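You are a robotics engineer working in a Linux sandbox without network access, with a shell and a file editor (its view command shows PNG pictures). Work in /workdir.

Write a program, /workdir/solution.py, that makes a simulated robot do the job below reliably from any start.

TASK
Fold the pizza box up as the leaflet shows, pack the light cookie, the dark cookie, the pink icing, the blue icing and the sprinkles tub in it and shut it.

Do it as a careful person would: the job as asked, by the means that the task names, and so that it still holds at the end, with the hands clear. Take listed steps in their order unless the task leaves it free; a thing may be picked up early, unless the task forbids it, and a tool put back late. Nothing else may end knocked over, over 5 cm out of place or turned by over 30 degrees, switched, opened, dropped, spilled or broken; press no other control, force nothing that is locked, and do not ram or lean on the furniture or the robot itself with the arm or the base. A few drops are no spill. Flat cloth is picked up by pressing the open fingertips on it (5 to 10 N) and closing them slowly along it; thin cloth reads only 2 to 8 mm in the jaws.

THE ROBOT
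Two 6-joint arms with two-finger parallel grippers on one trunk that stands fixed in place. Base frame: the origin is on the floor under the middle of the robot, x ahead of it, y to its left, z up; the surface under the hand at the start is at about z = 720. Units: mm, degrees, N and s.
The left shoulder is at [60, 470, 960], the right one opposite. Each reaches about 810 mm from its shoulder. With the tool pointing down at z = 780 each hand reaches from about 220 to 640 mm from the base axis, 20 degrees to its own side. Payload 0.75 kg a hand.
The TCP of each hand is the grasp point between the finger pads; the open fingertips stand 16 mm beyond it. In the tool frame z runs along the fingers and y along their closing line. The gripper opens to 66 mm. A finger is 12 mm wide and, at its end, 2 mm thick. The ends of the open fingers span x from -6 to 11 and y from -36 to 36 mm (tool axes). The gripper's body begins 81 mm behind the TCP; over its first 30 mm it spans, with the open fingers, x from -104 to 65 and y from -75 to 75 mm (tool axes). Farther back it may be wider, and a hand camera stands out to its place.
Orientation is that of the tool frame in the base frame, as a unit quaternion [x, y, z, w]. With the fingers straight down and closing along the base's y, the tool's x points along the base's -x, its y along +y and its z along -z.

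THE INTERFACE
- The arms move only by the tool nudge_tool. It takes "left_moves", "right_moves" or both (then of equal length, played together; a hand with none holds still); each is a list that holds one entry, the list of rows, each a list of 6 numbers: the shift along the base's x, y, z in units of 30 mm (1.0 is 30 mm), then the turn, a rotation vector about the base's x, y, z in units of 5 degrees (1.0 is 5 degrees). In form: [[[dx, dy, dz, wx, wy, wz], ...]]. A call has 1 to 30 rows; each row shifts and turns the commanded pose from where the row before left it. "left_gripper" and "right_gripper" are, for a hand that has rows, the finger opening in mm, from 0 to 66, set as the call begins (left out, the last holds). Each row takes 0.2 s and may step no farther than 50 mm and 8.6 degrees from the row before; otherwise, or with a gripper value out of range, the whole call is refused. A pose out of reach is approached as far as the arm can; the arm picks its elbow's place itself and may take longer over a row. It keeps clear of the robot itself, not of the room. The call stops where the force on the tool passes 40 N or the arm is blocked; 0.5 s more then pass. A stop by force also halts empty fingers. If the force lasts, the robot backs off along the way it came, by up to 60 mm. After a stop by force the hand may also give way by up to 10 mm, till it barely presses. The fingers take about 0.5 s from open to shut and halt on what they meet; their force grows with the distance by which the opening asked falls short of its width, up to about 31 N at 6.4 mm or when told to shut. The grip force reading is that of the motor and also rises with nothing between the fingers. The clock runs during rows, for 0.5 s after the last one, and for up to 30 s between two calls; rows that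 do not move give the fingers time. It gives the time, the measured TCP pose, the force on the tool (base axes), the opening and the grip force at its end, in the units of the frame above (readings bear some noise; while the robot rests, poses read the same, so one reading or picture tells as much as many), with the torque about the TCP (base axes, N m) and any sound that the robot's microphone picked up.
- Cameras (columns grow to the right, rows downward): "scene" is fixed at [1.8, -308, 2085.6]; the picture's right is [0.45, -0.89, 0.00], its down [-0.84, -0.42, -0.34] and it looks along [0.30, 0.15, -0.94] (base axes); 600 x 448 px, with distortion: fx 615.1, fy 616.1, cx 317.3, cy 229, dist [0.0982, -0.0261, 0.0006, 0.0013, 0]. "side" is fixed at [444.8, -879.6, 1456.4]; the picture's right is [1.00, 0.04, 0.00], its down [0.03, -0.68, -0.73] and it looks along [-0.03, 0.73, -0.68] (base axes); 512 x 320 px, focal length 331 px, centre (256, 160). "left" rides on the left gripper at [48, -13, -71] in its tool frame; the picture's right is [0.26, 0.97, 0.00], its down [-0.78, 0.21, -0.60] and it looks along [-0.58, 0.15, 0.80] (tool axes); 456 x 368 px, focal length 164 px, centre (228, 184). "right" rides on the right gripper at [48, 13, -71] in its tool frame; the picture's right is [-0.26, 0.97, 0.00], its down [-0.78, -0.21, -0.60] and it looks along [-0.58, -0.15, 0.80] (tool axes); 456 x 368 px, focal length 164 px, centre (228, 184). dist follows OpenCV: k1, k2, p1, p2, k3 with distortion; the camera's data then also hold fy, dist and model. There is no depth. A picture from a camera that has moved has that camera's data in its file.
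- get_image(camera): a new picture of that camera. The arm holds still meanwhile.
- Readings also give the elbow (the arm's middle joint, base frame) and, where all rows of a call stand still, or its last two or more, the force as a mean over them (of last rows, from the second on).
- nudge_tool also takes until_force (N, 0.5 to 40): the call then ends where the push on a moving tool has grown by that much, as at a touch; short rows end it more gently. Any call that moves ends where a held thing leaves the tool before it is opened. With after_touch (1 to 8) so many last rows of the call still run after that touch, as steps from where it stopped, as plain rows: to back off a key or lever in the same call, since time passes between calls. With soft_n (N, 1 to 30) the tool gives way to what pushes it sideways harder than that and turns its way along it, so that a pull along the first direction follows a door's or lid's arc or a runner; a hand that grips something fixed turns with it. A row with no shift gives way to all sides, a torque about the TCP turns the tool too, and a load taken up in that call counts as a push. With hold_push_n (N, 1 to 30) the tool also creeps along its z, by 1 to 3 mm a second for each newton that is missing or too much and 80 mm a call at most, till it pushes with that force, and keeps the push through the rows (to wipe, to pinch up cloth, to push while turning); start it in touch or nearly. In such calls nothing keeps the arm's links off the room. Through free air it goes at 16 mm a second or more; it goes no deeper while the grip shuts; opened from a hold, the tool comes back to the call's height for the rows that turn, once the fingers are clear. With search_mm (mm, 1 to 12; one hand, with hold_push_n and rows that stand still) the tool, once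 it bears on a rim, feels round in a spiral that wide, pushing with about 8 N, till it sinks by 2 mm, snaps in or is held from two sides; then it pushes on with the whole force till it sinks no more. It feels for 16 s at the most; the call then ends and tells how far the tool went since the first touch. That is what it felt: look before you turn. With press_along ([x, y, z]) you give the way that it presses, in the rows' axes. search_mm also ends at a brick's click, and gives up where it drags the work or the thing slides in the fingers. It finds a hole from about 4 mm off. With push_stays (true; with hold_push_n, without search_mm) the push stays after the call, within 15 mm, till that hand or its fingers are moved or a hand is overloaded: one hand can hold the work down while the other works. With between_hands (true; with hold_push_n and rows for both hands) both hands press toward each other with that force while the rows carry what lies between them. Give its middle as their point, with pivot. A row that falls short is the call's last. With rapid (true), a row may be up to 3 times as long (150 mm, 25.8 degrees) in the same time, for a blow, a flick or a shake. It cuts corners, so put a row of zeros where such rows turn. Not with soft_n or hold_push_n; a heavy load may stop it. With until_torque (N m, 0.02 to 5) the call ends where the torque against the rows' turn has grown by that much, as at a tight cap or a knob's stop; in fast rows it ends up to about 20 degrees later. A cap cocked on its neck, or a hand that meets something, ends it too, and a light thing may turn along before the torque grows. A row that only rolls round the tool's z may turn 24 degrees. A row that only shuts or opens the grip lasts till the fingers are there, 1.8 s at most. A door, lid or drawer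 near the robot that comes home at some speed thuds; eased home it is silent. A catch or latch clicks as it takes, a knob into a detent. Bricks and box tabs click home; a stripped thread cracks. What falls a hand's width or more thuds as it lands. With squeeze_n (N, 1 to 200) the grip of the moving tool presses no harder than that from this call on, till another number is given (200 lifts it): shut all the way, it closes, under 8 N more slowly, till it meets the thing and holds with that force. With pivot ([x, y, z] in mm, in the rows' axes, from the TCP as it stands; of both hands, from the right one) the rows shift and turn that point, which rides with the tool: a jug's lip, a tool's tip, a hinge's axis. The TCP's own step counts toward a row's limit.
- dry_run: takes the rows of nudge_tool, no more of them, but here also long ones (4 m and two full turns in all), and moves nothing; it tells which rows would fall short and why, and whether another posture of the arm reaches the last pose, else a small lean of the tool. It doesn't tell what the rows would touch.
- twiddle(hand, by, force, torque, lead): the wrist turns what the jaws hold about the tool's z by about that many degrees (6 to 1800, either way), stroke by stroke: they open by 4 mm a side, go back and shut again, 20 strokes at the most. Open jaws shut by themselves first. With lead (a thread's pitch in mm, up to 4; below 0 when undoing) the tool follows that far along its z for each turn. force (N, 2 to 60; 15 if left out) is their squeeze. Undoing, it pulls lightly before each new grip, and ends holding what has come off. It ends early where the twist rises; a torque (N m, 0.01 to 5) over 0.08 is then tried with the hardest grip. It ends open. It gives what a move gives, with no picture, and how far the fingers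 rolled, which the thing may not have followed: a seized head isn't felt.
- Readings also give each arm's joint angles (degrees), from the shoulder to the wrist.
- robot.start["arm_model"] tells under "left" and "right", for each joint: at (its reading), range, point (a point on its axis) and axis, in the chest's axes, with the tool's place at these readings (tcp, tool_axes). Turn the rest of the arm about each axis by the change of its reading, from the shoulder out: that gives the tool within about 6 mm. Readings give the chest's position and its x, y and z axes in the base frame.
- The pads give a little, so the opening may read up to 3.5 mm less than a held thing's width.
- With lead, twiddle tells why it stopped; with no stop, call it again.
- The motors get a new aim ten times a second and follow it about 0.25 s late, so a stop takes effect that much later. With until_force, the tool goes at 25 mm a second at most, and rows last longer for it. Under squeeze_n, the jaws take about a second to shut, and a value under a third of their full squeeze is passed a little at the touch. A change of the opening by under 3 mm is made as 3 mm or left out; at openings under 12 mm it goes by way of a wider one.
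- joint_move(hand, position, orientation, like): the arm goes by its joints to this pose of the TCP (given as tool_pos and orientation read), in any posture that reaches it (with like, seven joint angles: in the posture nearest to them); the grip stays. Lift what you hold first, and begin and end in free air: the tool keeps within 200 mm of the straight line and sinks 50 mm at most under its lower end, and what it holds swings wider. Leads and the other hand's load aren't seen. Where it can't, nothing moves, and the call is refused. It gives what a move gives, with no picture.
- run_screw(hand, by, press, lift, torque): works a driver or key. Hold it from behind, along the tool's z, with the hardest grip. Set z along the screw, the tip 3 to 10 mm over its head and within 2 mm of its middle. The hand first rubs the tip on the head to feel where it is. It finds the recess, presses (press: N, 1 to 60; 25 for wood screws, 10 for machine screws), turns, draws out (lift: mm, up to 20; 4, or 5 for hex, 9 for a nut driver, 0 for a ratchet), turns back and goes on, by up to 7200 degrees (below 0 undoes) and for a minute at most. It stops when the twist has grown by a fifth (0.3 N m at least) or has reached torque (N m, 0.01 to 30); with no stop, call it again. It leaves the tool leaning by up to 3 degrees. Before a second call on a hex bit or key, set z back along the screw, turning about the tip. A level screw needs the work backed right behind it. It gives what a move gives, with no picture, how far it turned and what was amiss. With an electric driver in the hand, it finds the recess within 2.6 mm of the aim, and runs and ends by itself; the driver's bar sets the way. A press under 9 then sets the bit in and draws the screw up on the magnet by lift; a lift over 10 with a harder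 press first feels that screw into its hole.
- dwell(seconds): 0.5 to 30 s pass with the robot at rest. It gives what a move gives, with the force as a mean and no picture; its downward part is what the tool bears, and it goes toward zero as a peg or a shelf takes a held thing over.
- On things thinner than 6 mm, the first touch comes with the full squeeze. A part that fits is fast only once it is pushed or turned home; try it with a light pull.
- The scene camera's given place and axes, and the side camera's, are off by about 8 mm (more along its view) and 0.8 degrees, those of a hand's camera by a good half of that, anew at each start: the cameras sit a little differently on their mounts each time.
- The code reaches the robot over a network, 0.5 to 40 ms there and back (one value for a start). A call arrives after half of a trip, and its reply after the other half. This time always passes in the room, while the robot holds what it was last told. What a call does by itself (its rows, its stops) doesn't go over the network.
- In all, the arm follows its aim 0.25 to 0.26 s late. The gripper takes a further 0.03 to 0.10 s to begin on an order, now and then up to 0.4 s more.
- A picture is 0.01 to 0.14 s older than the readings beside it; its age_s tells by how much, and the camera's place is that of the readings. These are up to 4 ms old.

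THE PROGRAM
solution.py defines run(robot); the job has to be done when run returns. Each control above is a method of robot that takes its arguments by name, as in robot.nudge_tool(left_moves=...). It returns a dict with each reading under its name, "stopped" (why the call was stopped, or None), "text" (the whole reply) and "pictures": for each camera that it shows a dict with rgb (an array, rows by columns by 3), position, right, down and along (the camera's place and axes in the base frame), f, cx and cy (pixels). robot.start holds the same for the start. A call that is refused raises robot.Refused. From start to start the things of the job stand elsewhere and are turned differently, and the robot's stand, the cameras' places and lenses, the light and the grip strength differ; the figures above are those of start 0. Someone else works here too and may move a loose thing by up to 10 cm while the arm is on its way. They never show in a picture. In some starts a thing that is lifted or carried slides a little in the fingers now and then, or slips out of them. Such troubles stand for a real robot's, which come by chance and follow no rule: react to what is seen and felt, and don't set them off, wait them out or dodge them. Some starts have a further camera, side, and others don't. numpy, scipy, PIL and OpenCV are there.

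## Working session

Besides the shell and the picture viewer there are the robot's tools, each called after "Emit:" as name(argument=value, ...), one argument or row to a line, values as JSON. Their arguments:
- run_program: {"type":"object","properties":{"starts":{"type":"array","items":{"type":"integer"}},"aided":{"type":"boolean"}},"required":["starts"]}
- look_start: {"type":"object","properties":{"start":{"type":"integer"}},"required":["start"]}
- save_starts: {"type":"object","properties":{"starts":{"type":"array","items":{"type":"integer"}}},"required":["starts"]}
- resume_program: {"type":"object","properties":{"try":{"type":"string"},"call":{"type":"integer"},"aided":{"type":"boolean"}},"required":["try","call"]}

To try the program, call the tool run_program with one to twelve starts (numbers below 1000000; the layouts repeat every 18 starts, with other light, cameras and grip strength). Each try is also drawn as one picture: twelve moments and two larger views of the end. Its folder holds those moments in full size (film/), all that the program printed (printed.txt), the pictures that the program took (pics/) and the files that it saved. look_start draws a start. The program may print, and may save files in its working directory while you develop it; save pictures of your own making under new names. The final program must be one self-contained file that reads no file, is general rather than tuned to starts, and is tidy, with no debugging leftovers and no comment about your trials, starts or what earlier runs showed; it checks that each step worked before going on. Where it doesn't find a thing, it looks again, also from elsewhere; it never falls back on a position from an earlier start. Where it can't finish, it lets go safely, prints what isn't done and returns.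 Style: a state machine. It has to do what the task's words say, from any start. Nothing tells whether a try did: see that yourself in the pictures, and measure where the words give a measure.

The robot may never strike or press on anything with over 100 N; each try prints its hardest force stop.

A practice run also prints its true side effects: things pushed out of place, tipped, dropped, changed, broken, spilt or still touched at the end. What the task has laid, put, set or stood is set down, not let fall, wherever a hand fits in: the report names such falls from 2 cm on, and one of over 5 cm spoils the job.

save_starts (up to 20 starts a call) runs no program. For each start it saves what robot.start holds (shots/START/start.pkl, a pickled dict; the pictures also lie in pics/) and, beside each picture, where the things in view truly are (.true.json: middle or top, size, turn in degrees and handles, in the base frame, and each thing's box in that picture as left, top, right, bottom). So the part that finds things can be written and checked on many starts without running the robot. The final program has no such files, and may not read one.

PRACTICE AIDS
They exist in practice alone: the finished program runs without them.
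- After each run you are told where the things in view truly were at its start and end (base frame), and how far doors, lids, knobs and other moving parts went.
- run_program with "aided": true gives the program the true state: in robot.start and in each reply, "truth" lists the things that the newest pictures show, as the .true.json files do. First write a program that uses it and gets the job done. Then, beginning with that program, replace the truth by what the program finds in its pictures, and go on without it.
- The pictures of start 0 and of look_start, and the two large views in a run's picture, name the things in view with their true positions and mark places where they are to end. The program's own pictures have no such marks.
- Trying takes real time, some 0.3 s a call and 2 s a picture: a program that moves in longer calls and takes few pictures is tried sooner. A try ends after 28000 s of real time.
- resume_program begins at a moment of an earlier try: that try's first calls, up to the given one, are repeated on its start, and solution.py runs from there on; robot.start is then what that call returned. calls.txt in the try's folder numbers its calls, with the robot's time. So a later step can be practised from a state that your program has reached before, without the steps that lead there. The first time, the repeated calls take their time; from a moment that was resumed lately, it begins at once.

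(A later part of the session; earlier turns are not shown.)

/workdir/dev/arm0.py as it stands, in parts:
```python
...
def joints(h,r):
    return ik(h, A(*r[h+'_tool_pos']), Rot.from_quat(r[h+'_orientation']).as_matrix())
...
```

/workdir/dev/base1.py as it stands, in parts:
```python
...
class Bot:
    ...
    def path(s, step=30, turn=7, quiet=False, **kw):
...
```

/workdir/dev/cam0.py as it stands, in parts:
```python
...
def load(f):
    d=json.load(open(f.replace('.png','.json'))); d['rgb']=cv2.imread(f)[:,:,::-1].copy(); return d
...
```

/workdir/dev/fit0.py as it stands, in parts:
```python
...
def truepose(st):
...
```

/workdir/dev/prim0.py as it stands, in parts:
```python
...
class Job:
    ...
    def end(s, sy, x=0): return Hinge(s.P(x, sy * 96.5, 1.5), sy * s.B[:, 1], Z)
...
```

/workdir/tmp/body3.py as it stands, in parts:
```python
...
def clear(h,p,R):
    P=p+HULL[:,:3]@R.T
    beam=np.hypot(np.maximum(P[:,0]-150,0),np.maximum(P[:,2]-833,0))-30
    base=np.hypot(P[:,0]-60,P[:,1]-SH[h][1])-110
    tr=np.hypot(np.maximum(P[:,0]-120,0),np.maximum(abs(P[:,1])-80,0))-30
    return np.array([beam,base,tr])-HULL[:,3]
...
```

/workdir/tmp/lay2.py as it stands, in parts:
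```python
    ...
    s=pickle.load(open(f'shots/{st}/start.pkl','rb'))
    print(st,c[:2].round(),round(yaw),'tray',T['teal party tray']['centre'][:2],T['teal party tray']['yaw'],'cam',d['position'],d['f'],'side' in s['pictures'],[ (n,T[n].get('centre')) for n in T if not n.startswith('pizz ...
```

View /workdir/tmp/a.png

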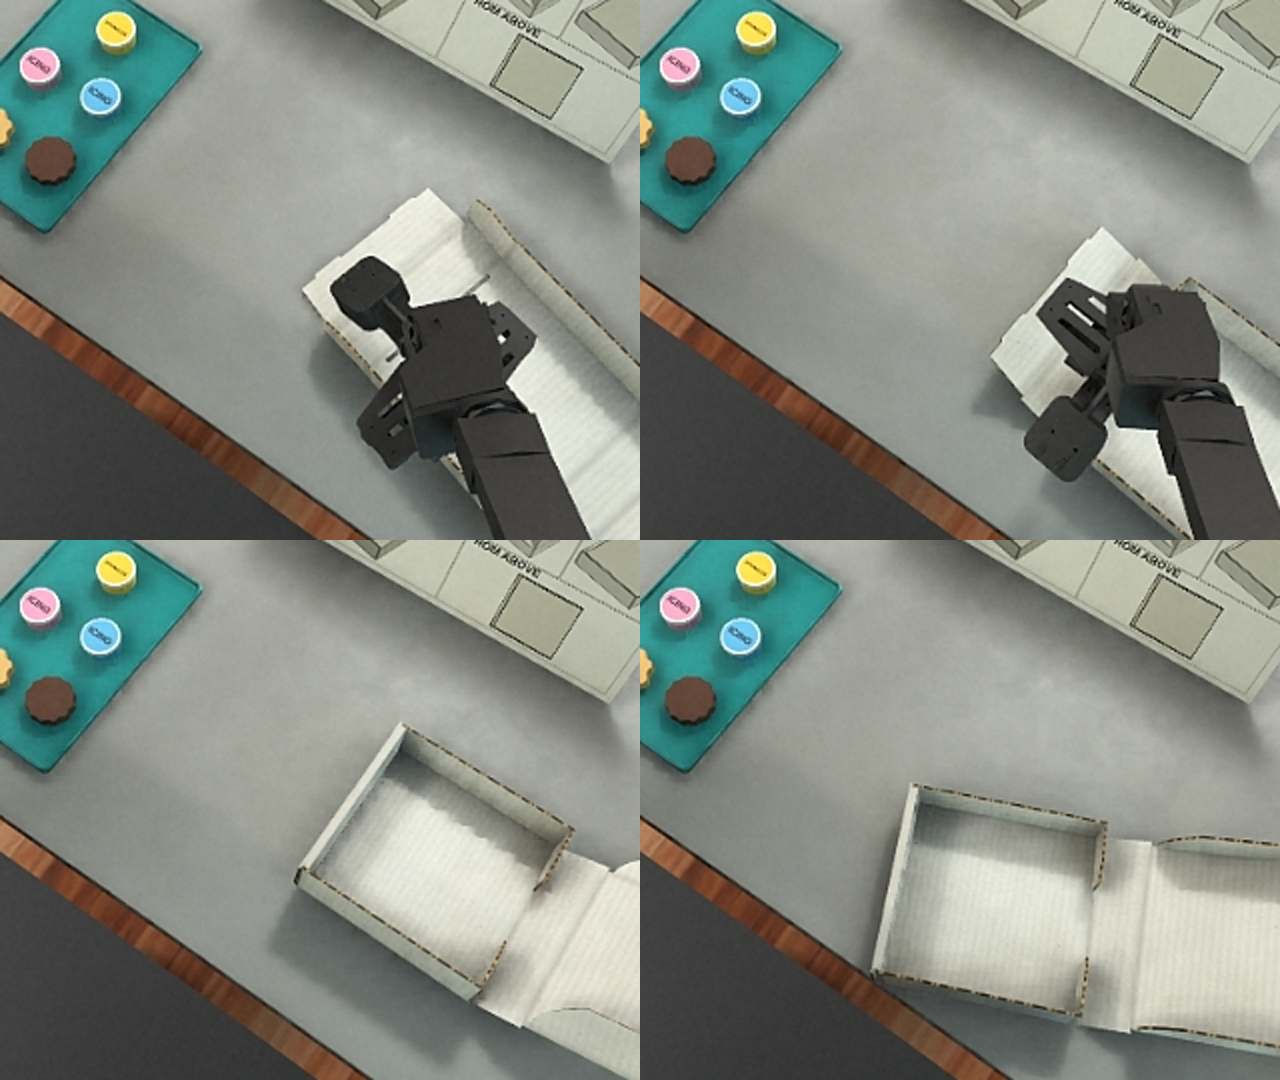

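```bash
cd /workdir; python3 - <<'E'
import cv2,glob,numpy as np
fs=['runs/028_start13/pics/262_right.png']+sorted(glob.glob('runs/024_start13/pics/*right.png'))[-1:]+sorted(glob.glob('runs/047_start13/pics/*left.png'))[-1:]+sorted(glob.glob('runs/004_start1/pics/*right.png'))[:1]+sorted(glob.glob('runs/004_start10/pics/*right.png'))[14:15]+sorted(glob.glob('runs/004_start10/pics/*left.png'))[7:8]
print(fs)
ims=[cv2.imread(f) for f in fs]
cv2.imwrite('/workdir/tmp/a.png',np.vstack([np.hstack(ims[:3]),np.hstack(ims[3:])]))
E
```

```text
['runs/028_start13/pics/262_right.png', 'runs/024_start13/pics/124_right.png', 'runs/047_start13/pics/522_left.png', 'runs/004_start1/pics/000_right.png', 'runs/004_start10/pics/034_right.png', 'runs/004_start10/pics/154_left.png']
```

View /workdir/tmp/a.png

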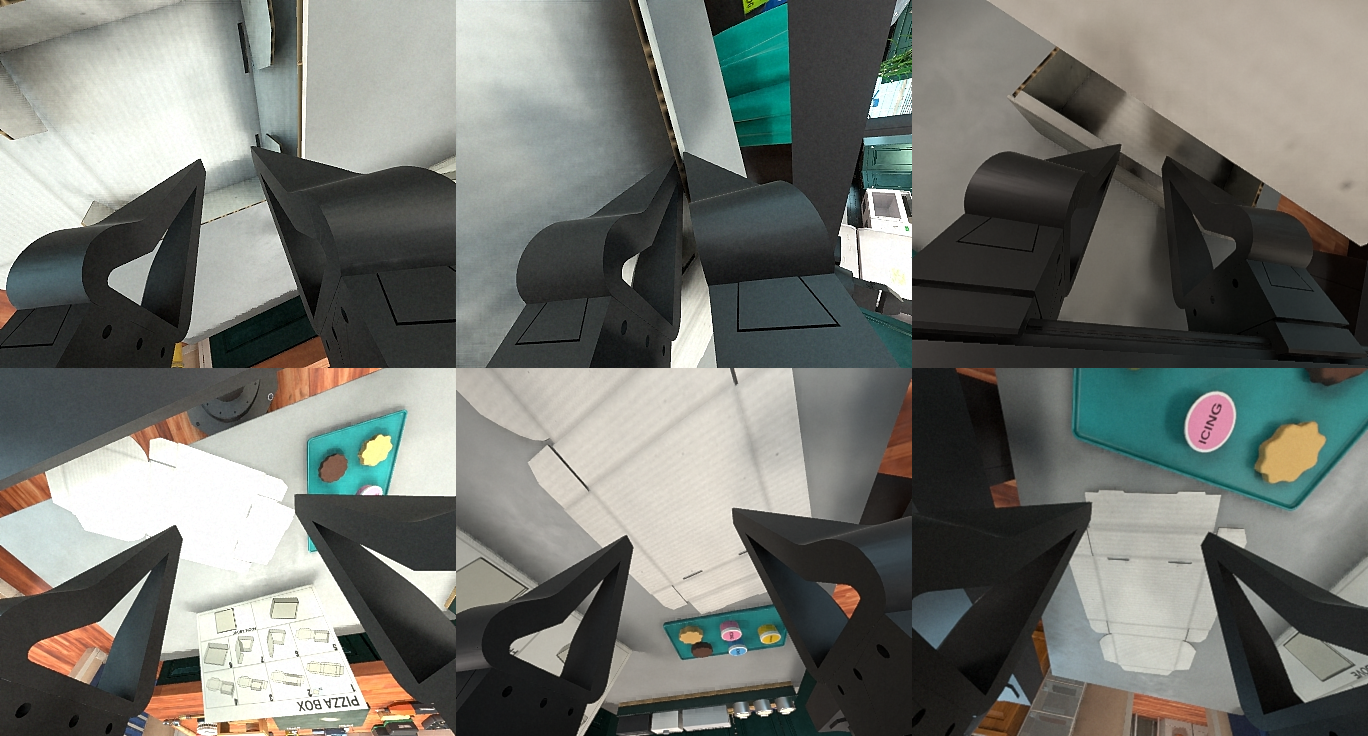

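```bash
mkdir -p /workdir/src; cd /workdir/src; cat > a_geometry.py <<'E'
"""Fold a pizza box from its flat blank, pack five things from the tray into it and shut it.

The robot first calibrates its arms and cameras on the flat blank. From then on a hinged model of
the card is fitted to the pictures after every action, and a state machine picks the next action
from what it sees. Units are mm, degrees, N and s.
"""
import cv2
import numpy as np
from scipy.spatial.transform import Rotation


# ---------------------------------------------------------------------------------------- geometry

X, Y, Z = np.eye(3)
TABLE = 720.
DOWN = np.diag([-1., 1., -1.])


class Trouble(Exception):
    """An action went otherwise than planned."""


def vec(*values):
    return np.array(values, float)


def unit(v):
    return v / np.linalg.norm(v, axis=-1, keepdims=True)


def cos_sin(angle):
    return np.cos(np.radians(angle)), np.sin(np.radians(angle))


def turn(v):
    """The rotation matrix of a rotation vector."""
    return cv2.Rodrigues(np.radians(v))[0]


def turn_of(R):
    """The rotation vector of a rotation matrix."""
    return np.degrees(Rotation.from_matrix(R).as_rotvec())


def tool_axes(closing, pointing):
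    """The orientation of a hand whose fingers point and close along these directions."""
    z = unit(pointing)
    y = unit(closing - z * (closing @ z))
    return np.c_[np.cross(y, z), y, z]


def slide(direction):
    """The twist of a shift by one millimetre."""
    return np.r_[direction, 0, 0, 0]


def spin(axis, point):
    """The twist of a turn by one degree about an axis through a point."""
    return np.radians(np.r_[np.cross(point, axis), axis])


def freedoms(R, point):
    """The six twists along and about the axes of a frame."""
    return [slide(axis) for axis in R.T] + [spin(axis, point) for axis in R.T]


E
cat > c_card.py <<'E'
# ---------------------------------------------------------------------------------------- the card

NEAR, FAR = 1, -1       # the box's two sides, along its x axis
BACK, FRONT = 1, -1     # its two ends, along its y axis
HALF_THICKNESS = 1.5
WALL, RIDGE, LID = 48.2, 6.6, 182.3
HALF_WIDTH, HALF_LENGTH, LID_HALF_WIDTH = 91.5, 96.5, 86.6


def blank_parts():
    """name: (parent, point on the crease, direction away from the parent, outline) on the flat blank."""
    def whole(*half):
        return list(half) + [(-x, y) for x, y in half[::-1]]

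    def handed(side, *outline):
        return [(side * x, y) for x, y in outline][::side]

    parts = {
        'base': (None, (0, 0), (0, 0), whole((91.5, -96.5), (91.5, 96.5))),
        'front': ('base', (0, -96.5), (0, -1), whole((91.5, -144.7), (91.5, -96.5))),
        'ridge': ('front', (0, -144.7), (0, -1), whole((88, -151.3), (91.5, -144.7))),
        'inner': ('ridge', (0, -151.3), (0, -1),
                  whole((33, -199), (33, -202), (66, -202), (66, -199), (86, -199), (88, -151.3))),
        'back': ('base', (0, 96.5), (0, 1), whole((91.5, 96.5), (91.5, 144.7))),
        'lid': ('back', (0, 144.7), (0, 1), whole((86.6, 144.7), (86.6, 327))),
        'flap': ('lid', (0, 327), (0, 1), whole((80, 327), (68, 368))),
    }
    for side in (NEAR, FAR):
        parts['side', side] = ('base', (side * 91.5, 0), (side, 0),
                               handed(side, (91.5, -93.3), (139.5, -93.3), (139.5, 93.3), (91.5, 93.3)))
        parts['ear', side, FRONT] = (('side', side), (0, -93.3), (0, -1),
                                     handed(side, (94.5, -93.3), (94.5, -155), (126, -155), (137, -137), (137, -93.3)))
        parts['ear', side, BACK] = (('side', side), (0, 93.3), (0, 1),
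                                    handed(side, (137, 93.3), (137, 131), (126, 149), (94.5, 149), (94.5, 93.3)))
        parts['wing', side] = ('lid', (side * 86.6, 0), (side, 0),
                               handed(side, (86.6, 149), (100, 158), (113, 173), (125, 195), (125, 306), (86.6, 320)))
    return parts


class Blank:
    """The flat blank: its parts, a map of them, and points along their cut edges and creases."""
    CORNER = vec(-150, -215)

    def __init__(self):
        parts = blank_parts()
        self.names = list(parts)
        self.parent = [self.names.index(p[0] or 'base') for p in parts.values()]
        self.crease = np.array([(*p[1], 0) for p in parts.values()], float)
        self.axis = np.cross([(*p[2], 0) for p in parts.values()], Z)
        self.carries = np.eye(len(parts), dtype=bool)
        for k in range(len(parts) - 1, 0, -1):
            self.carries[self.parent[k]] |= self.carries[k]
        self.map = np.full((600, 300), -1, np.int16)
        for k, (*_, outline) in enumerate(parts.values()):
            cv2.fillPoly(self.map, [np.round(outline - self.CORNER).astype(np.int32)], k)
        marks = []
        for k, (*_, outline) in enumerate(parts.values()):
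            for a, b in zip(np.array(outline), np.roll(outline, -1, 0)):
                length, along = np.linalg.norm(b - a), unit(b - a)
                out = vec(along[1], -along[0])
                for s in np.linspace(3, length - 3, int(length / 5.5)) if length > 11 else ():
                    beside = self.part_at(a + s * along + 1.8 * out)
                    if beside < 0 or (k and beside == self.parent[k]):
                        marks.append((*(a + s * along), 0, *along, 0, k, beside >= 0))
        marks = np.array(marks)
        self.point, self.along = marks[:, :3], marks[:, 3:6]
        self.part, self.fold = marks[:, 6].astype(int), marks[:, 7] > 0

    def part_at(self, points):
        cell = np.clip(np.round(points - self.CORNER), 0, (299, 599)).astype(int)
        return self.map[cell[..., 1], cell[..., 0]]


BLANK = Blank()


class Box:
    """Where the card lies (x, y, yaw) and how far each of its creases is folded."""

    def __init__(self, values):
        self.values = np.array(values, float)
        self.middle, self.yaw = vec(*self.values[:2], TABLE), self.values[2]
        self.axes = turn(self.yaw * Z)
        R, origin = [self.axes], [self.middle + HALF_THICKNESS * Z]
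        for parent, crease, axis, angle in zip(BLANK.parent[1:], BLANK.crease[1:], BLANK.axis[1:], self.values[3:]):
            R.append(R[parent] @ turn(angle * axis))
            origin.append(origin[parent] + (R[parent] - R[-1]) @ crease)
        self.R, self.origin = np.array(R), np.array(origin)

    @staticmethod
    def flat(x, y, yaw):
        return Box(np.r_[x, y, yaw, np.zeros(len(BLANK.names) - 1)])

    @staticmethod
    def index(name):
        return BLANK.names.index(name) + 2

    def __getitem__(self, name):
        return self.values[self.index(name)]

    def with_angles(self, angles):
        values = self.values.copy()
        for name, angle in angles.items():
            values[self.index(name)] = angle
        return Box(values)

    def placed(self, x, y, yaw):
        return Box(np.r_[x, y, yaw, self.values[3:]])

    def at(self, *point):
        """A point given in the box's frame, whose origin is on the table under the base's middle."""
        return self.middle + self.axes @ vec(*point)

    def twists(self):
        """How the card moves with each of the values."""
        creases = [spin(R @ axis, origin + R @ crease)
                   for R, origin, axis, crease in zip(self.R, self.origin, BLANK.axis, BLANK.crease)]
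        return np.array([slide(X), slide(Y), spin(Z, self.middle)] + creases[1:])

    def hides(self, points, eye):
        """Which of the points some part of the card hides from the eye."""
        near = (points[None] - self.origin[:, None]) @ self.R
        far = (eye - self.origin)[:, None] @ self.R
        crosses = (near[..., 2] * far[..., 2] < 0) & (abs(near[..., 2]) > 2)
        share = near[..., 2:] / np.where(crosses[..., None], near[..., 2:] - far[..., 2:], 1)
        hit = BLANK.part_at((near + share * (far - near))[..., :2])
        return (crosses & (hit == np.arange(len(self.R))[:, None])).any(0)


E
cat > d_vision.py <<'E'
# ---------------------------------------------------------------------------------------- seeing the card

class View:
    """A picture, prepared for finding edges, and the pose of the camera that took it."""

    def __init__(self, picture):
        self.rgb = np.ascontiguousarray(picture['rgb'])
        self.focal = vec(picture['f'], picture.get('fy', picture['f']))
        self.centre = vec(picture['cx'], picture['cy']) - .5
        self.distortion = vec(*picture.get('dist', (0,) * 5))
        self.R = Rotation.from_matrix(np.c_[picture['right'], picture['down'], picture['along']]).as_matrix()
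        self.eye = vec(*picture['position'])
        brightest = self.rgb.max(2)
        dark = (brightest < .36 * np.percentile(brightest, 92)).astype(np.uint8)
        robot = cv2.dilate(cv2.erode(dark, np.ones((7, 7))), np.ones((15, 15)))
        self.clear = (1 - robot).astype(np.float32)
        self.clear[:3] = self.clear[-3:] = self.clear[:, :3] = self.clear[:, -3:] = 0
        self.level = np.log(cv2.GaussianBlur(self.rgb[..., 1:].mean(2, dtype=np.float32), (0, 0), .7) + 20)
        self.faint = .025 + 2.5 * np.median(abs(self.level[2:] - self.level[:-2])[robot[1:-1] == 0])

    def project(self, points):
        local = (points - self.eye) @ self.R
        x, y = np.moveaxis(np.clip(local[..., :2] / np.maximum(local[..., 2:], 1), -1.6, 1.6), -1, 0)
        k1, k2, p1, p2, k3 = self.distortion
        r2 = x * x + y * y
        gain = 1 + r2 * (k1 + r2 * (k2 + r2 * k3))
        bent = (x * gain + 2 * p1 * x * y + p2 * (r2 + 2 * x * x), y * gain + p1 * (r2 + 2 * y * y) + 2 * p2 * x * y)
        return np.stack(bent, -1) * self.focal + self.centre

    @staticmethod
    def read(image, pixels):
        pixels = np.atleast_3d(pixels.reshape(len(pixels), -1, 2).astype(np.float32))
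        return cv2.remap(image, pixels, None, cv2.INTER_LINEAR, borderMode=cv2.BORDER_CONSTANT)

    def strength(self, response):
        """From 0 for no edge to 1 for a plain one."""
        response = np.maximum(response, 0) ** 2
        return response / (response + self.faint ** 2)

    def edge_maps(self, spread):
        """For each of eight directions, where an edge across it is within so many pixels."""
        down, right = np.gradient(2 * self.level)
        disc = cv2.getStructuringElement(cv2.MORPH_ELLIPSE, (2 * spread + 1,) * 2)
        maps = []
        for c, s in zip(*cos_sin(np.arange(8) * 22.5)):
            across = abs(c * right + s * down) - abs(c * down - s * right)
            near = cv2.dilate((self.strength(across) * self.clear).astype(np.float32), disc)
            maps.append((cv2.GaussianBlur(near, (0, 0), spread / 2) - cv2.GaussianBlur(near, (0, 0), 4 * spread)) * self.clear)
        return np.array(maps)


class Edges:
    """The card's edges that a view would show: cut edges, as steps or dark strips, and outer folds."""

    def __init__(self, box, view, chosen=slice(None)):
        part, fold = BLANK.part[chosen], BLANK.fold[chosen]
        R = box.R[part]
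        point = box.origin[part] + np.einsum('nij,nj->ni', R, BLANK.point[chosen])
        along, face = np.einsum('nij,nj->ni', R, BLANK.along[chosen]), R[:, :, 2]
        other = box.R[np.take(BLANK.parent, part), :, 2]
        sight = unit(view.eye - point)
        out = np.cross(along, face)
        facing = (sight * face).sum(1)
        strip = ~fold & ((sight * out).sum(1) > 0)
        convex = (np.minimum(facing, (sight * other).sum(1)) < -.05) & (box.values[part + 2] > 40)
        seen_face = face * np.sign(facing)[:, None]
        point += HALF_THICKNESS * np.where(fold[:, None], -unit(face + other + 1e-6), seen_face * ~strip[:, None])
        pixel, *nudged = view.project(point + np.r_[[0 * along], [along, out, seen_face]])
        tangent, outward, upward = nudged - pixel
        normal = unit(tangent[:, ::-1] * (1, -1) + 1e-9)
        normal *= np.where((normal * outward).sum(1) < 0, -1, 1)[:, None]
        width = 2 * HALF_THICKNESS * abs((normal * upward).sum(1)) * strip
        weight = np.minimum(np.linalg.norm(tangent, axis=1) / .4, 1) * np.where(fold, .5 * convex, 1)
        weight *= (view.read(view.clear, pixel)[:, 0] > .99) & ((point - view.eye) @ view.R[:, 2] > 30)
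        keep = (weight > 0) & ~box.hides(point, view.eye)
        self.view, self.part, self.point, self.weight = view, part[keep], point[keep], weight[keep]
        self.pixel, self.normal, self.width = pixel[keep], normal[keep], width[keep]
        self.bright = (~fold & (strip | (seen_face[:, 2] > .8)))[keep]

    def response(self, offsets):
        """How plainly each edge shows at these distances across it."""
        half = self.width[:, None] / 2

        def level(shift):
            return self.view.read(self.view.level, self.pixel[:, None] + self.normal[:, None] * (offsets + shift)[..., None])

        inside, outside = level(-half - 1), level(half + 1)
        step = inside - level(-half + 1)
        step = np.where(self.bright[:, None], step, abs(step))
        line = np.minimum(inside, outside) - level(0 * half)
        return np.where(half > .25, np.maximum(.6 * step, 1.5 * line), step)

    def support(self):
        """How much the picture speaks for these edges, less what chance would give."""
        if not len(self.weight):
            return 0.
        return self.weight @ (self.view.strength(self.response(vec(-.6, 0, .6)).max(1)) - .4)

    def match(self, reach):
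        """For each edge: its miss in pixels, a weight, and how its pixel moves with a twist of the card."""
        offsets = np.arange(-reach - .5, reach + .6, .5)
        response = self.response(offsets)
        liking = np.sqrt(np.maximum(response, 0)) * self.view.strength(response) * np.exp(-.5 * (offsets / reach) ** 2)
        liking[:, 1:-1] *= (response[:, 1:-1] >= response[:, :-2]) & (response[:, 1:-1] >= response[:, 2:])
        best = liking[:, 1:-1].argmax(1) + 1
        before, peak, after = (response[np.arange(len(best)), best + k] for k in (-1, 0, 1))
        miss = offsets[best] + .25 * np.clip((after - before) / np.maximum(2 * peak - before - after, 1e-6), -1, 1)
        weight = self.weight * self.view.strength(peak) * (liking[np.arange(len(best)), best] > 0)
        pull = np.einsum('kni,ni->nk', self.view.project(self.point + np.eye(3)[:, None]) - self.pixel, self.normal)
        return miss, weight, np.c_[pull, np.cross(self.point, pull)]

    def search(self, maps, pixels):
        """The coarse support for each of many placings, given as the pixels where the edges would be."""
        direction = np.round(np.degrees(np.arctan2(self.normal[:, 1], self.normal[:, 0])) / 22.5).astype(int) % 8
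        cell = np.clip(np.round(pixels), 0, vec(*maps.shape[:0:-1]) - 1).astype(int)
        return maps[direction, cell[..., 1], cell[..., 0]] @ self.weight


def grid(*axes):
    return np.stack(np.meshgrid(*axes), -1).reshape(-1, len(axes))


def locate(box, view, reach, swing):
    """The card as it is folded, at the place within reach (mm) and swing (degrees) where the view shows it."""
    for spread, step in ((3, 9), (1, 3)):
        maps = view.edge_maps(spread)
        shifts = grid(*[np.arange(-reach, reach + 1, step)] * 2, [0])
        found = []
        for yaw in box.yaw + np.arange(-swing, swing + .1, step / 4):
            edges = Edges(box.placed(*box.values[:2], yaw), view.whole(), slice(0, None, 3))
            score = edges.search(maps, view.project(edges.point + shifts[:, None]))
            found.append((score.max(), *(box.middle + shifts[score.argmax()])[:2], yaw))
        box, reach, swing = box.placed(*max(found)[1:]), 15, 4.5
    return box
E
cd ..; cat > tmp/lib2.py <<'E'
import sys, json, glob, pickle, time
def srcs(*names): return ''.join(open(sorted(glob.glob(f'/workdir/src/{n}_*.py'))[0]).read() for n in names)
def loadpic(f):
    import cv2
    d=json.load(open(f.replace('.png','.json'))); d['rgb']=cv2.imread(f)[:,:,::-1].copy(); return d
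E
cat > tmp/t1.py <<'E'
from lib2 import *
exec(srcs('a','c','d'))
import copy
def whole(s):
    v=copy.copy(s); v.clear=np.ones_like(s.clear); return v
View.whole=whole
sys.path.insert(0,'dev'); import fit0
print(len(BLANK.part), BLANK.fold.sum())
for st in range(18):
    v=View(loadpic(f'shots/{st}/pics/000_scene.png')); c,R=fit0.truepose(st); yaw=np.degrees(np.arctan2(R[1,0],R[0,0]))%360
    t=time.time(); b=locate(Box.flat(400,-250,180),v,200,60); e=Edges(b,v)
    print(st,(b.values[:3]-[c[0],c[1],yaw]).round(1),round(v.faint,3),round(e.support()),round(e.weight.sum()),round(time.time()-t,1))
E
python3 tmp/t1.py
```

```text
709 347
0 [  6.9 -18.7  -0.7] 0.047 125 246 1.2
1 [  1.7 -10.5   0.6] 0.048 124 229 1.1
2 [17.  12.7  0.3] 0.056 88 175 1.1
3 [ -3.1 -12.    0.5] 0.058 119 248 1.1
4 [ 1.9 19.8 -1. ] 0.043 135 241 1.1
5 [ 0.2  8.3 -0.3] 0.041 115 210 1.1
6 [26.1  0.6  0.3] 0.045 130 268 1.2
7 [ 6.  -3.6 -0.9] 0.04 121 321 1.1
8 [-9.3 16.5  0.1] 0.047 93 173 1.2
9 [ 10.  -30.    0.4] 0.056 120 258 1.1
10 [20.   9.2 -1. ] 0.046 170 303 1.1
11 [19.5 -1.7 -0.2] 0.044 108 209 1.2
12 [ -2.  -17.7  -0.2] 0.056 160 297 1.1
13 [12.8 -3.9  1.3] 0.044 136 248 0.9
14 [ 3.  30.7  0.1] 0.042 143 319 1.2
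15 [ 9.3 -0.3 -0.1] 0.054 143 282 1.2
16 [-2.5 -7.5  0.6] 0.058 95 193 1.2
17 [  9.1 -21.7  -0.2] 0.041 142 255 1.2
```

```bash
cd /workdir; python3 - <<'E'
import pickle,sys
exec(open('dev/arm0.py').read())
sc,rec=pickle.load(open('runs/004_start13/log.pkl','rb'))
for i in (1,15,30,36,80,90,100):
    h,_,r,im=rec[i]; print(h,joints(h,r),r[h+'_joint angles'])
print([k for k in r]); print(im.keys())
s=pickle.load(open('shots/0/start.pkl','rb')); print(s.keys())
E
cat runs/047_start13/calls.txt | tail -30 | tr '\n' ';'; grep -h "STOP" runs/0[2-5]*/printed.txt | cut -c1-250 | sort | uniq -c | sort -rn | head -12
```

```text
right [35.4 21.9 89.1 -2.9 77.5 33.6] [35.4, 21.8, 0.0, 89.2, -2.9, 77.5, 33.6]
right [ 47.1  31.6  86.2  -5.   68.5 141.7] [47.1, 31.7, 0.0, 86.1, -5.0, 68.5, 141.7]
right [ 24.1  17.5 125.6  47.7  35.9 -38. ] [24.1, 17.5, 0.0, 125.6, 47.7, 36.0, -38.0]
right [ 40.2  28.8 105.1 -31.9  67.6   4.5] [40.2, 28.9, 0.0, 105.1, -31.9, 67.7, 4.5]
left [-58.4  41.4  69.3   2.2  71.8  24. ] [58.4, 41.5, 0.0, 69.1, -2.2, 72.0, -24.0]
left [-60.8  55.8  47.2   5.3  78.8   5.5] [60.7, 55.8, 0.0, 47.2, -5.2, 78.7, -5.6]
left [-57.2  71.3  18.6   8.3 100.1  66.1] [57.3, 71.2, 0.0, 18.9, -8.4, 99.9, -66.1]
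['stopped', 'clock', 'left_tool_pos', 'left_orientation', 'left_ft_force', 'left_moment', 'left_finger_gap', 'left_finger_force', 'left_joint angles', 'left_elbow', 'left hand out of reach, approached as far as the arm can', 'right_tool_pos', 'right_orientation', 'right_ft_force', 'right_moment', 'right_finger_gap', 'right_finger_force', 'right_joint angles', 'right_elbow', "left joints allow a turn about the tool's z of", 'chest position', 'chest axes', 'pictures']
dict_keys(['position', 'right', 'down', 'along', 'f', 'cx', 'cy', 'age_s', 'rgb'])
dict_keys(['stopped', 'text', 'clock', 'left_tool_pos', 'left_orientation', 'left_ft_force', 'left_moment', 'left_finger_gap', 'left_finger_force', 'left_joint angles', 'left_elbow', 'right_tool_pos', 'right_orientation', 'right_ft_force', 'right_moment', 'right_finger_gap', 'right_finger_force', 'right_joint angles', 'right_elbow', 'chest position', 'chest axes', 'pictures', 'arm_model'])
432 740.3 s get_image;433 741.2 s nudge_tool;434 743.5 s joint_move;435 745.1 s nudge_tool;436 746.4 s nudge_tool;437 747.1 s nudge_tool;438 748.6 s nudge_tool;439 749.8 s nudge_tool;440 751.5 s nudge_tool;441 751.5 s get_image;442 751.6 s get_image;443 752.5 s nudge_tool;444 754.9 s joint_move;445 756.2 s nudge_tool;446 756.9 s nudge_tool;447 757.7 s nudge_tool;448 759.7 s joint_move;449 761.5 s nudge_tool;450 763.0 s nudge_tool;451 766.6 s nudge_tool;452 766.6 s get_image;453 769.1 s nudge_tool;454 769.1 s get_image;455 769.9 s nudge_tool;456 769.9 s get_image;457 770.6 s nudge_tool;458 770.7 s get_image;459 771.4 s nudge_tool;460 771.4 s get_image;461 771.5 s get_image;      1 STOP stopped in row 8 (left hand): the force on the tool passed its limit at 40 N (the readings are from after the stop); the commanded pose is now the measured one
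      1 STOP stopped in row 6 (right hand): the force on the tool passed its limit at 40 N (the readings are from after the stop); the commanded pose is now the measured one
      1 STOP stopped in row 5 (right hand): the force on the tool passed its limit at 40 N (the readings are from after the stop); the commanded pose is now the measured one
      1 STOP stopped in row 3 (right hand): the force on the tool passed its limit at 40 N (the readings are from after the stop); the commanded pose is now the measured one
      1 STOP stopped in row 14 (right hand): the force on the tool passed its limit at 40 N (the readings are from after the stop); the commanded pose is now the measured one
      1 STOP stopped in row 10 (right hand): the force on the tool passed its limit at 54 N (the readings are from after the stop); the commanded pose is now the measured one
      1 STOP stopped in row 10 (right hand): the force on the tool passed its limit at 40 N (the readings are from after the stop); the commanded pose is now the measured one
      1 STOP stopped in row 1 (right hand): the force on the tool passed its limit at 40 N (the readings are from after the stop); the commanded pose is now the measured one
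      1 STOP ment: [0.37, -0.06, 0.1]
      1 STOP e: [0.8, 1.7, 22.6]
      1 STOP  [1.9, 9.8, 31.5]
```

```bash
cd /workdir; python3 - <<'E'
import pickle,json,glob
for st in range(18):
    s=pickle.load(open(f'shots/{st}/start.pkl','rb')); z=set()
    for f in glob.glob(f'shots/{st}/pics/*.true.json'):
        for t in json.load(open(f))['things']:
            if 'foot_top_z' in t: z.add((t['name'][:5],tuple(t['foot_top_z']),tuple(t['size'])))
    print(st,s['chest position'],'side' in s['pictures'],s['pictures']['right']['f'],s['pictures']['left']['f'],sorted(z) if st in (0,7) else hash(tuple(sorted(z)))%100, [v for v in z if v[0]=='pizza'])
E
cd src; cat > b_arm.py <<'E'
# ---------------------------------------------------------------------------------------- the arms
# A pose is (the point between the fingertips, the tool's axes).

SHOULDER = {'left': vec(60, 470, 960), 'right': vec(60, -470, 960)}
JOINT_SIGN = {'left': vec(-1, 1, 1, -1, 1, -1), 'right': np.ones(6)}
UPPER_ARM, FOREARM, HAND = vec(59.62, 0, 299.98), 300., 199.8
TIP = vec(4, 0, 16)
FLANGE = np.array([[0, 0, 1], [0, 1, 0], [-1, 0, 0.]])
LOWEST, HIGHEST = vec(-170, -100, 5, -170, 12, -172), vec(170, 67, 170, 170, 123, 172)
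HULL = vec((0, 33, 0, 20), (0, -33, 0, 20), (-4, 70, -106, 22), (-4, -70, -106, 22), (-94, 0, -111, 35),
           (51, 0, -101, 32), (-4, 0, -146, 45), (-4, 0, -216, 40))     # balls round the hand: x, y, z, radius
SAG = vec(0, .15, .13, .45, .45, 0)                 # degrees per N m of gravity
GIVE = vec(.35, .1, .11, .35, .5, 2.)               # degrees per N m of push
FRICTION = vec(.18, .45, .55, .22, .3, .25)         # degrees by which a moving joint trails


def links(hand, q):
    """The pose at these joint angles, a point on each joint's axis, and the axes."""
    waist = turn(q[0] * Z)
    upper = waist @ turn(q[1] * Y)
    fore = upper @ turn((q[2] - 90) * Y)
    rolled = fore @ turn(q[3] * X)
    flange = rolled @ turn(q[4] * Y) @ turn(q[5] * X)
    elbow = SHOULDER[hand] + upper @ UPPER_ARM
    wrist = elbow + FOREARM * fore[:, 0]
    R = flange @ FLANGE
    return ((wrist + R @ (TIP + HAND * Z), R), np.array([SHOULDER[hand]] * 2 + [elbow] + [wrist] * 3),
            np.array([Z, upper[:, 1], fore[:, 1], fore[:, 0], rolled[:, 1], flange[:, 0]]))


def joints_for(hand, pose):
    """The joint angles that give a pose, or None where it is out of reach."""
    tip, R = pose
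    wrist = tip - R @ (TIP + HAND * Z) - SHOULDER[hand]
    out, span, upper = np.hypot(*wrist[:2]), np.linalg.norm(wrist), np.linalg.norm(UPPER_ARM)
    if not 100 < span < upper + FOREARM:
        return None
    rise = np.arctan2(wrist[2], out) + np.arccos((upper ** 2 + span ** 2 - FOREARM ** 2) / (2 * upper * span))
    waist, shoulder, pitch = np.degrees([np.arctan2(wrist[1], wrist[0]), np.arctan2(UPPER_ARM[2], UPPER_ARM[0]) - rise,
                                         np.arctan2(upper * np.sin(rise) - wrist[2], out - upper * np.cos(rise))])
    M = (turn(waist * Z) @ turn(pitch * Y)).T @ R @ FLANGE.T
    bends = np.arctan2(M[1, 0], -M[2, 0]), np.arccos(np.clip(M[0, 0], -1, 1)), np.arctan2(M[0, 1], M[0, 2])
    return vec(waist, shoulder, pitch + 90 - shoulder, *np.degrees(bends))


def weight_torques(hand, q):
    """What the arm's own weight puts on each joint, in N m."""
    (_, R), points, axes = links(hand, q)
    shoulder, elbow, wrist = points[1:4]
    masses = ((.8, .3 * shoulder + .7 * elbow), (.8, .65 * elbow + .35 * wrist), (.32, .15 * elbow + .85 * wrist),
              (.41, wrist + 50 * R[:, 2]), (.45, wrist + 110 * R[:, 2] - 12 * R[:, 0]))
    torques = np.zeros(6)
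    for last, (mass, centre) in enumerate(masses, 2):
        torques[:last] += (np.cross(centre - points[:last], -9.81e-3 * mass * Z) * axes[:last]).sum(1)
    return torques


def hull(pose):
    """The middles of the balls that enclose the hand."""
    return pose[0] + HULL[:, :3] @ pose[1].T


def margin(hand, pose):
    """How far a pose is from the joints' limits and from the robot's own frame; below 0 it can't be had."""
    q = joints_for(hand, pose)
    if q is None:
        return -99.
    x, y, z = hull(pose).T
    beam = np.hypot(np.maximum(x - 150, 0), np.maximum(z - 833, 0)) - 30
    pedestal = np.hypot(x - 60, y - SHOULDER[hand][1]) - 110
    trunk = np.hypot(np.maximum(x - 120, 0), np.maximum(abs(y) - 80, 0)) - 30
    return min((q - LOWEST).min(), (HIGHEST - q).min(), (np.array([beam, pedestal, trunk]) - HULL[:, 3]).min() / 2)


def shifted(pose, shift):
    return pose[0] + shift, pose[1]


def drawn_back(pose, distance):
    """The pose moved back along the fingers."""
    return shifted(pose, -distance * pose[1][:, 2])


class Arm:
    """Moves one hand, making up for its joints' zero errors, their sag and their friction."""

    def __init__(self, robot, hand):
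        self.robot, self.hand, self.reading = robot, hand, robot.start
        self.offset = np.zeros(6)
        self.resume()

    def resume(self):
        """Takes the arm's measured posture as its aim."""
        self.q, self.way, self.trim, self.push = self.joints, np.zeros(6), np.zeros(6), np.zeros(3)
        self.command = links(self.hand, self.q)[0]

    @property
    def joints(self):
        return np.delete(self.reading[self.hand + '_joint angles'], 2) * JOINT_SIGN[self.hand]

    @property
    def gap(self):
        return self.reading[self.hand + '_finger_gap']

    @property
    def pose(self):
        return links(self.hand, self.joints + self.offset)[0]

    @property
    def aim(self):
        return links(self.hand, self.q + self.offset)[0]

    def solve(self, pose):
        if margin(self.hand, pose) < -3:
            raise Trouble(f'the {self.hand} hand cannot reach {pose[0].round()}')
        return joints_for(self.hand, pose) - self.offset

    def feed(self):
        """The joint angles to ask for so that the arm comes to rest at its aim, with its push."""
        (tip, _), points, axes = links(self.hand, self.q)
        weight = weight_torques(self.hand, self.q)
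        friction = FRICTION + vec(0, .085 * abs(weight[1]), 0, 0, 0, 0)
        push = np.cross(axes, tip - points) @ self.push / 1000
        return self.q - SAG * weight + friction * self.way + GIVE * push + self.trim

    def note(self, reading):
        self.reading = reading
        if reading['stopped']:
            self.resume()
            raise Trouble(f'the {self.hand} hand was stopped')

    def jump(self, pose):
        """Goes through free air by the joints."""
        q = self.solve(pose)
        self.q, self.way, self.trim, self.push = q, np.sign(q - self.joints), np.zeros(6), np.zeros(3)
        asked = self.feed()
        tip, R = self.command = links(self.hand, asked)[0]
        self.note(self.robot.joint_move(
            hand=self.hand, position=(tip - R @ TIP).tolist(), orientation=Rotation.from_matrix(R).as_quat().tolist(),
            like=np.insert(asked * JOINT_SIGN[self.hand], 2, 0).tolist()))

    def rows(self):
        """The rows that lead from the last command to the present aim."""
        (tip, R), (last_tip, last_R) = links(self.hand, self.feed())[0], self.command
        shift, swing = tip - last_tip - (R - last_R) @ TIP, turn_of(R @ last_R.T)
        count = int(max(np.linalg.norm(shift) / 49, np.linalg.norm(swing) / 8.5)) + 1
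        self.command = tip, R
        return [(np.r_[shift / 30, swing / 5] / count).tolist()] * count

    def send(self, rows, gap=None, squeeze=200):
        grip = {} if gap is None else {self.hand + '_gripper': float(gap), 'squeeze_n': squeeze}
        for k in range(0, len(rows), 30):
            self.note(self.robot.nudge_tool(**{self.hand + '_moves': [rows[k:k + 30]]}, **grip))

    def follow(self, poses, push=None, gap=None):
        """Goes through the poses, while its push (N, a vector) changes evenly to the one given."""
        postures = [self.solve(pose) for pose in poses]
        pushes = np.linspace(self.push, self.push if push is None else push, len(poses) + 1)[1:]
        rows = []
        for q, self.push in zip(postures, pushes):
            self.q, self.way = q, np.clip(self.way + (q - self.q) / .05, -1, 1)
            rows += self.rows()
        self.send(rows, gap)

    def line(self, pose, step=25, swing=6, **more):
        """Goes straight to a pose and slows down at the end."""
        tip, R = self.aim
        shift, rotation = pose[0] - tip, turn_of(pose[1] @ R.T)
        count = int(max(np.linalg.norm(shift) / step, np.linalg.norm(rotation) / swing)) + 1
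        shares = np.r_[1:count, count - .35, count - .08, count] / count if count > 1 else [1]
        self.follow([(tip + share * shift, turn(share * rotation) @ R) for share in shares], **more)

    def shift(self, shift, **more):
        self.line(shifted(self.aim, shift), **more)

    def press(self, push):
        self.follow([self.aim], push)

    def grip(self, gap, rows=2, squeeze=200):
        self.send([[0.] * 6] * rows, gap, squeeze)

    def hold(self, seconds):
        self.note(self.robot.dwell(seconds=seconds))

    def settle(self):
        """Works off what the joints still lack of their aim."""
        for _ in range(3):
            miss = self.q - self.joints
            off = abs(miss) > .12 * vec(1, 1, 1, 2, 2, 4)
            if not off.any():
                return
            self.trim += np.where(off & (np.sign(miss) == np.sign(self.way)), .8 * miss, 0)
            self.way = np.where(off, np.sign(miss), self.way)
            self.send(self.rows())


E
```

```text
0 [0.3, -0.0, 960.1] True 164.5 164.5 [('blue ', (724.0, 747.0), (42.0, 42.0, 23.0)), ('dark ', (724.0, 740.0), (54.0, 54.0, 16.0)), ('light', (724.0, 740.0), (54.0, 54.0, 16.0)), ('pink ', (724.0, 747.0), (42.0, 42.0, 23.0)), ('pizza', (720.0, 723.0), (183.0, 193.0, 3.0)), ('sprin', (724.0, 747.0), (42.0, 42.0, 23.0)), ('teal ', (720.0, 730.0), (170.0, 270.0, 10.0))] [('pizza', (720.0, 723.0), (183.0, 193.0, 3.0))]
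1 [0.1, 0.1, 960.1] True 164.5 164.5 12 [('pizza', (720.0, 723.0), (183.0, 193.0, 3.0))]
2 [0.1, -0.0, 960.1] True 164.5 164.5 12 [('pizza', (720.0, 723.0), (183.0, 193.0, 3.0))]
3 [0.0, 0.0, 960.0] True 164.5 164.5 12 [('pizza', (720.0, 723.0), (183.0, 193.0, 3.0))]
4 [-0.2, 0.0, 959.9] True 164.5 164.5 12 [('pizza', (720.0, 723.0), (183.0, 193.0, 3.0))]
5 [-0.1, 0.0, 960.0] True 164.5 164.5 29 [('pizza', (720.0, 723.0), (183.0, 193.0, 3.0))]
6 [0.1, 0.1, 960.2] True 164.5 164.5 57 [('pizza', (720.0, 723.0), (183.0, 193.0, 3.0))]
7 [-0.2, -0.0, 960.0] True 164.5 164.5 [('blue ', (724.0, 747.0), (42.0, 42.0, 23.0)), ('dark ', (724.0, 740.0), (54.0, 54.0, 16.0)), ('light', (724.0, 740.0), (54.0, 54.0, 16.0)), ('pink ', (724.0, 747.0), (42.0, 42.0, 23.0)), ('pizza', (720.0, 723.0), (183.0, 193.0, 3.0)), ('sprin', (724.0, 747.0), (42.0, 42.0, 23.0)), ('teal ', (720.0, 730.0), (170.0, 270.0, 10.0))] [('pizza', (720.0, 723.0), (183.0, 193.0, 3.0))]
8 [-0.1, -0.0, 960.0] True 164.5 164.5 12 [('pizza', (720.0, 723.0), (183.0, 193.0, 3.0))]
9 [0.0, -0.2, 960.0] True 164.5 164.5 12 [('pizza', (720.0, 723.0), (183.0, 193.0, 3.0))]
10 [-0.1, -0.1, 960.1] True 164.5 164.5 12 [('pizza', (720.0, 723.0), (183.0, 193.0, 3.0))]
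11 [0.1, 0.1, 959.8] True 164.5 164.5 12 [('pizza', (720.0, 723.0), (183.0, 193.0, 3.0))]
12 [-0.2, -0.1, 960.0] True 164.5 164.5 12 [('pizza', (720.0, 723.0), (183.0, 193.0, 3.0))]
13 [0.0, 0.3, 960.2] True 164.5 164.5 12 [('pizza', (720.0, 723.0), (183.0, 193.0, 3.0))]
14 [0.1, -0.1, 960.1] True 164.5 164.5 29 [('pizza', (720.0, 723.0), (183.0, 193.0, 3.0))]
15 [0.1, -0.0, 960.0] True 164.5 164.5 12 [('pizza', (720.0, 723.0), (183.0, 193.0, 3.0))]
16 [-0.1, -0.0, 960.1] True 164.5 164.5 12 [('pizza', (720.0, 723.0), (183.0, 193.0, 3.0))]
17 [-0.0, -0.0, 960.0] True 164.5 164.5 12 [('pizza', (720.0, 723.0), (183.0, 193.0, 3.0))]
```

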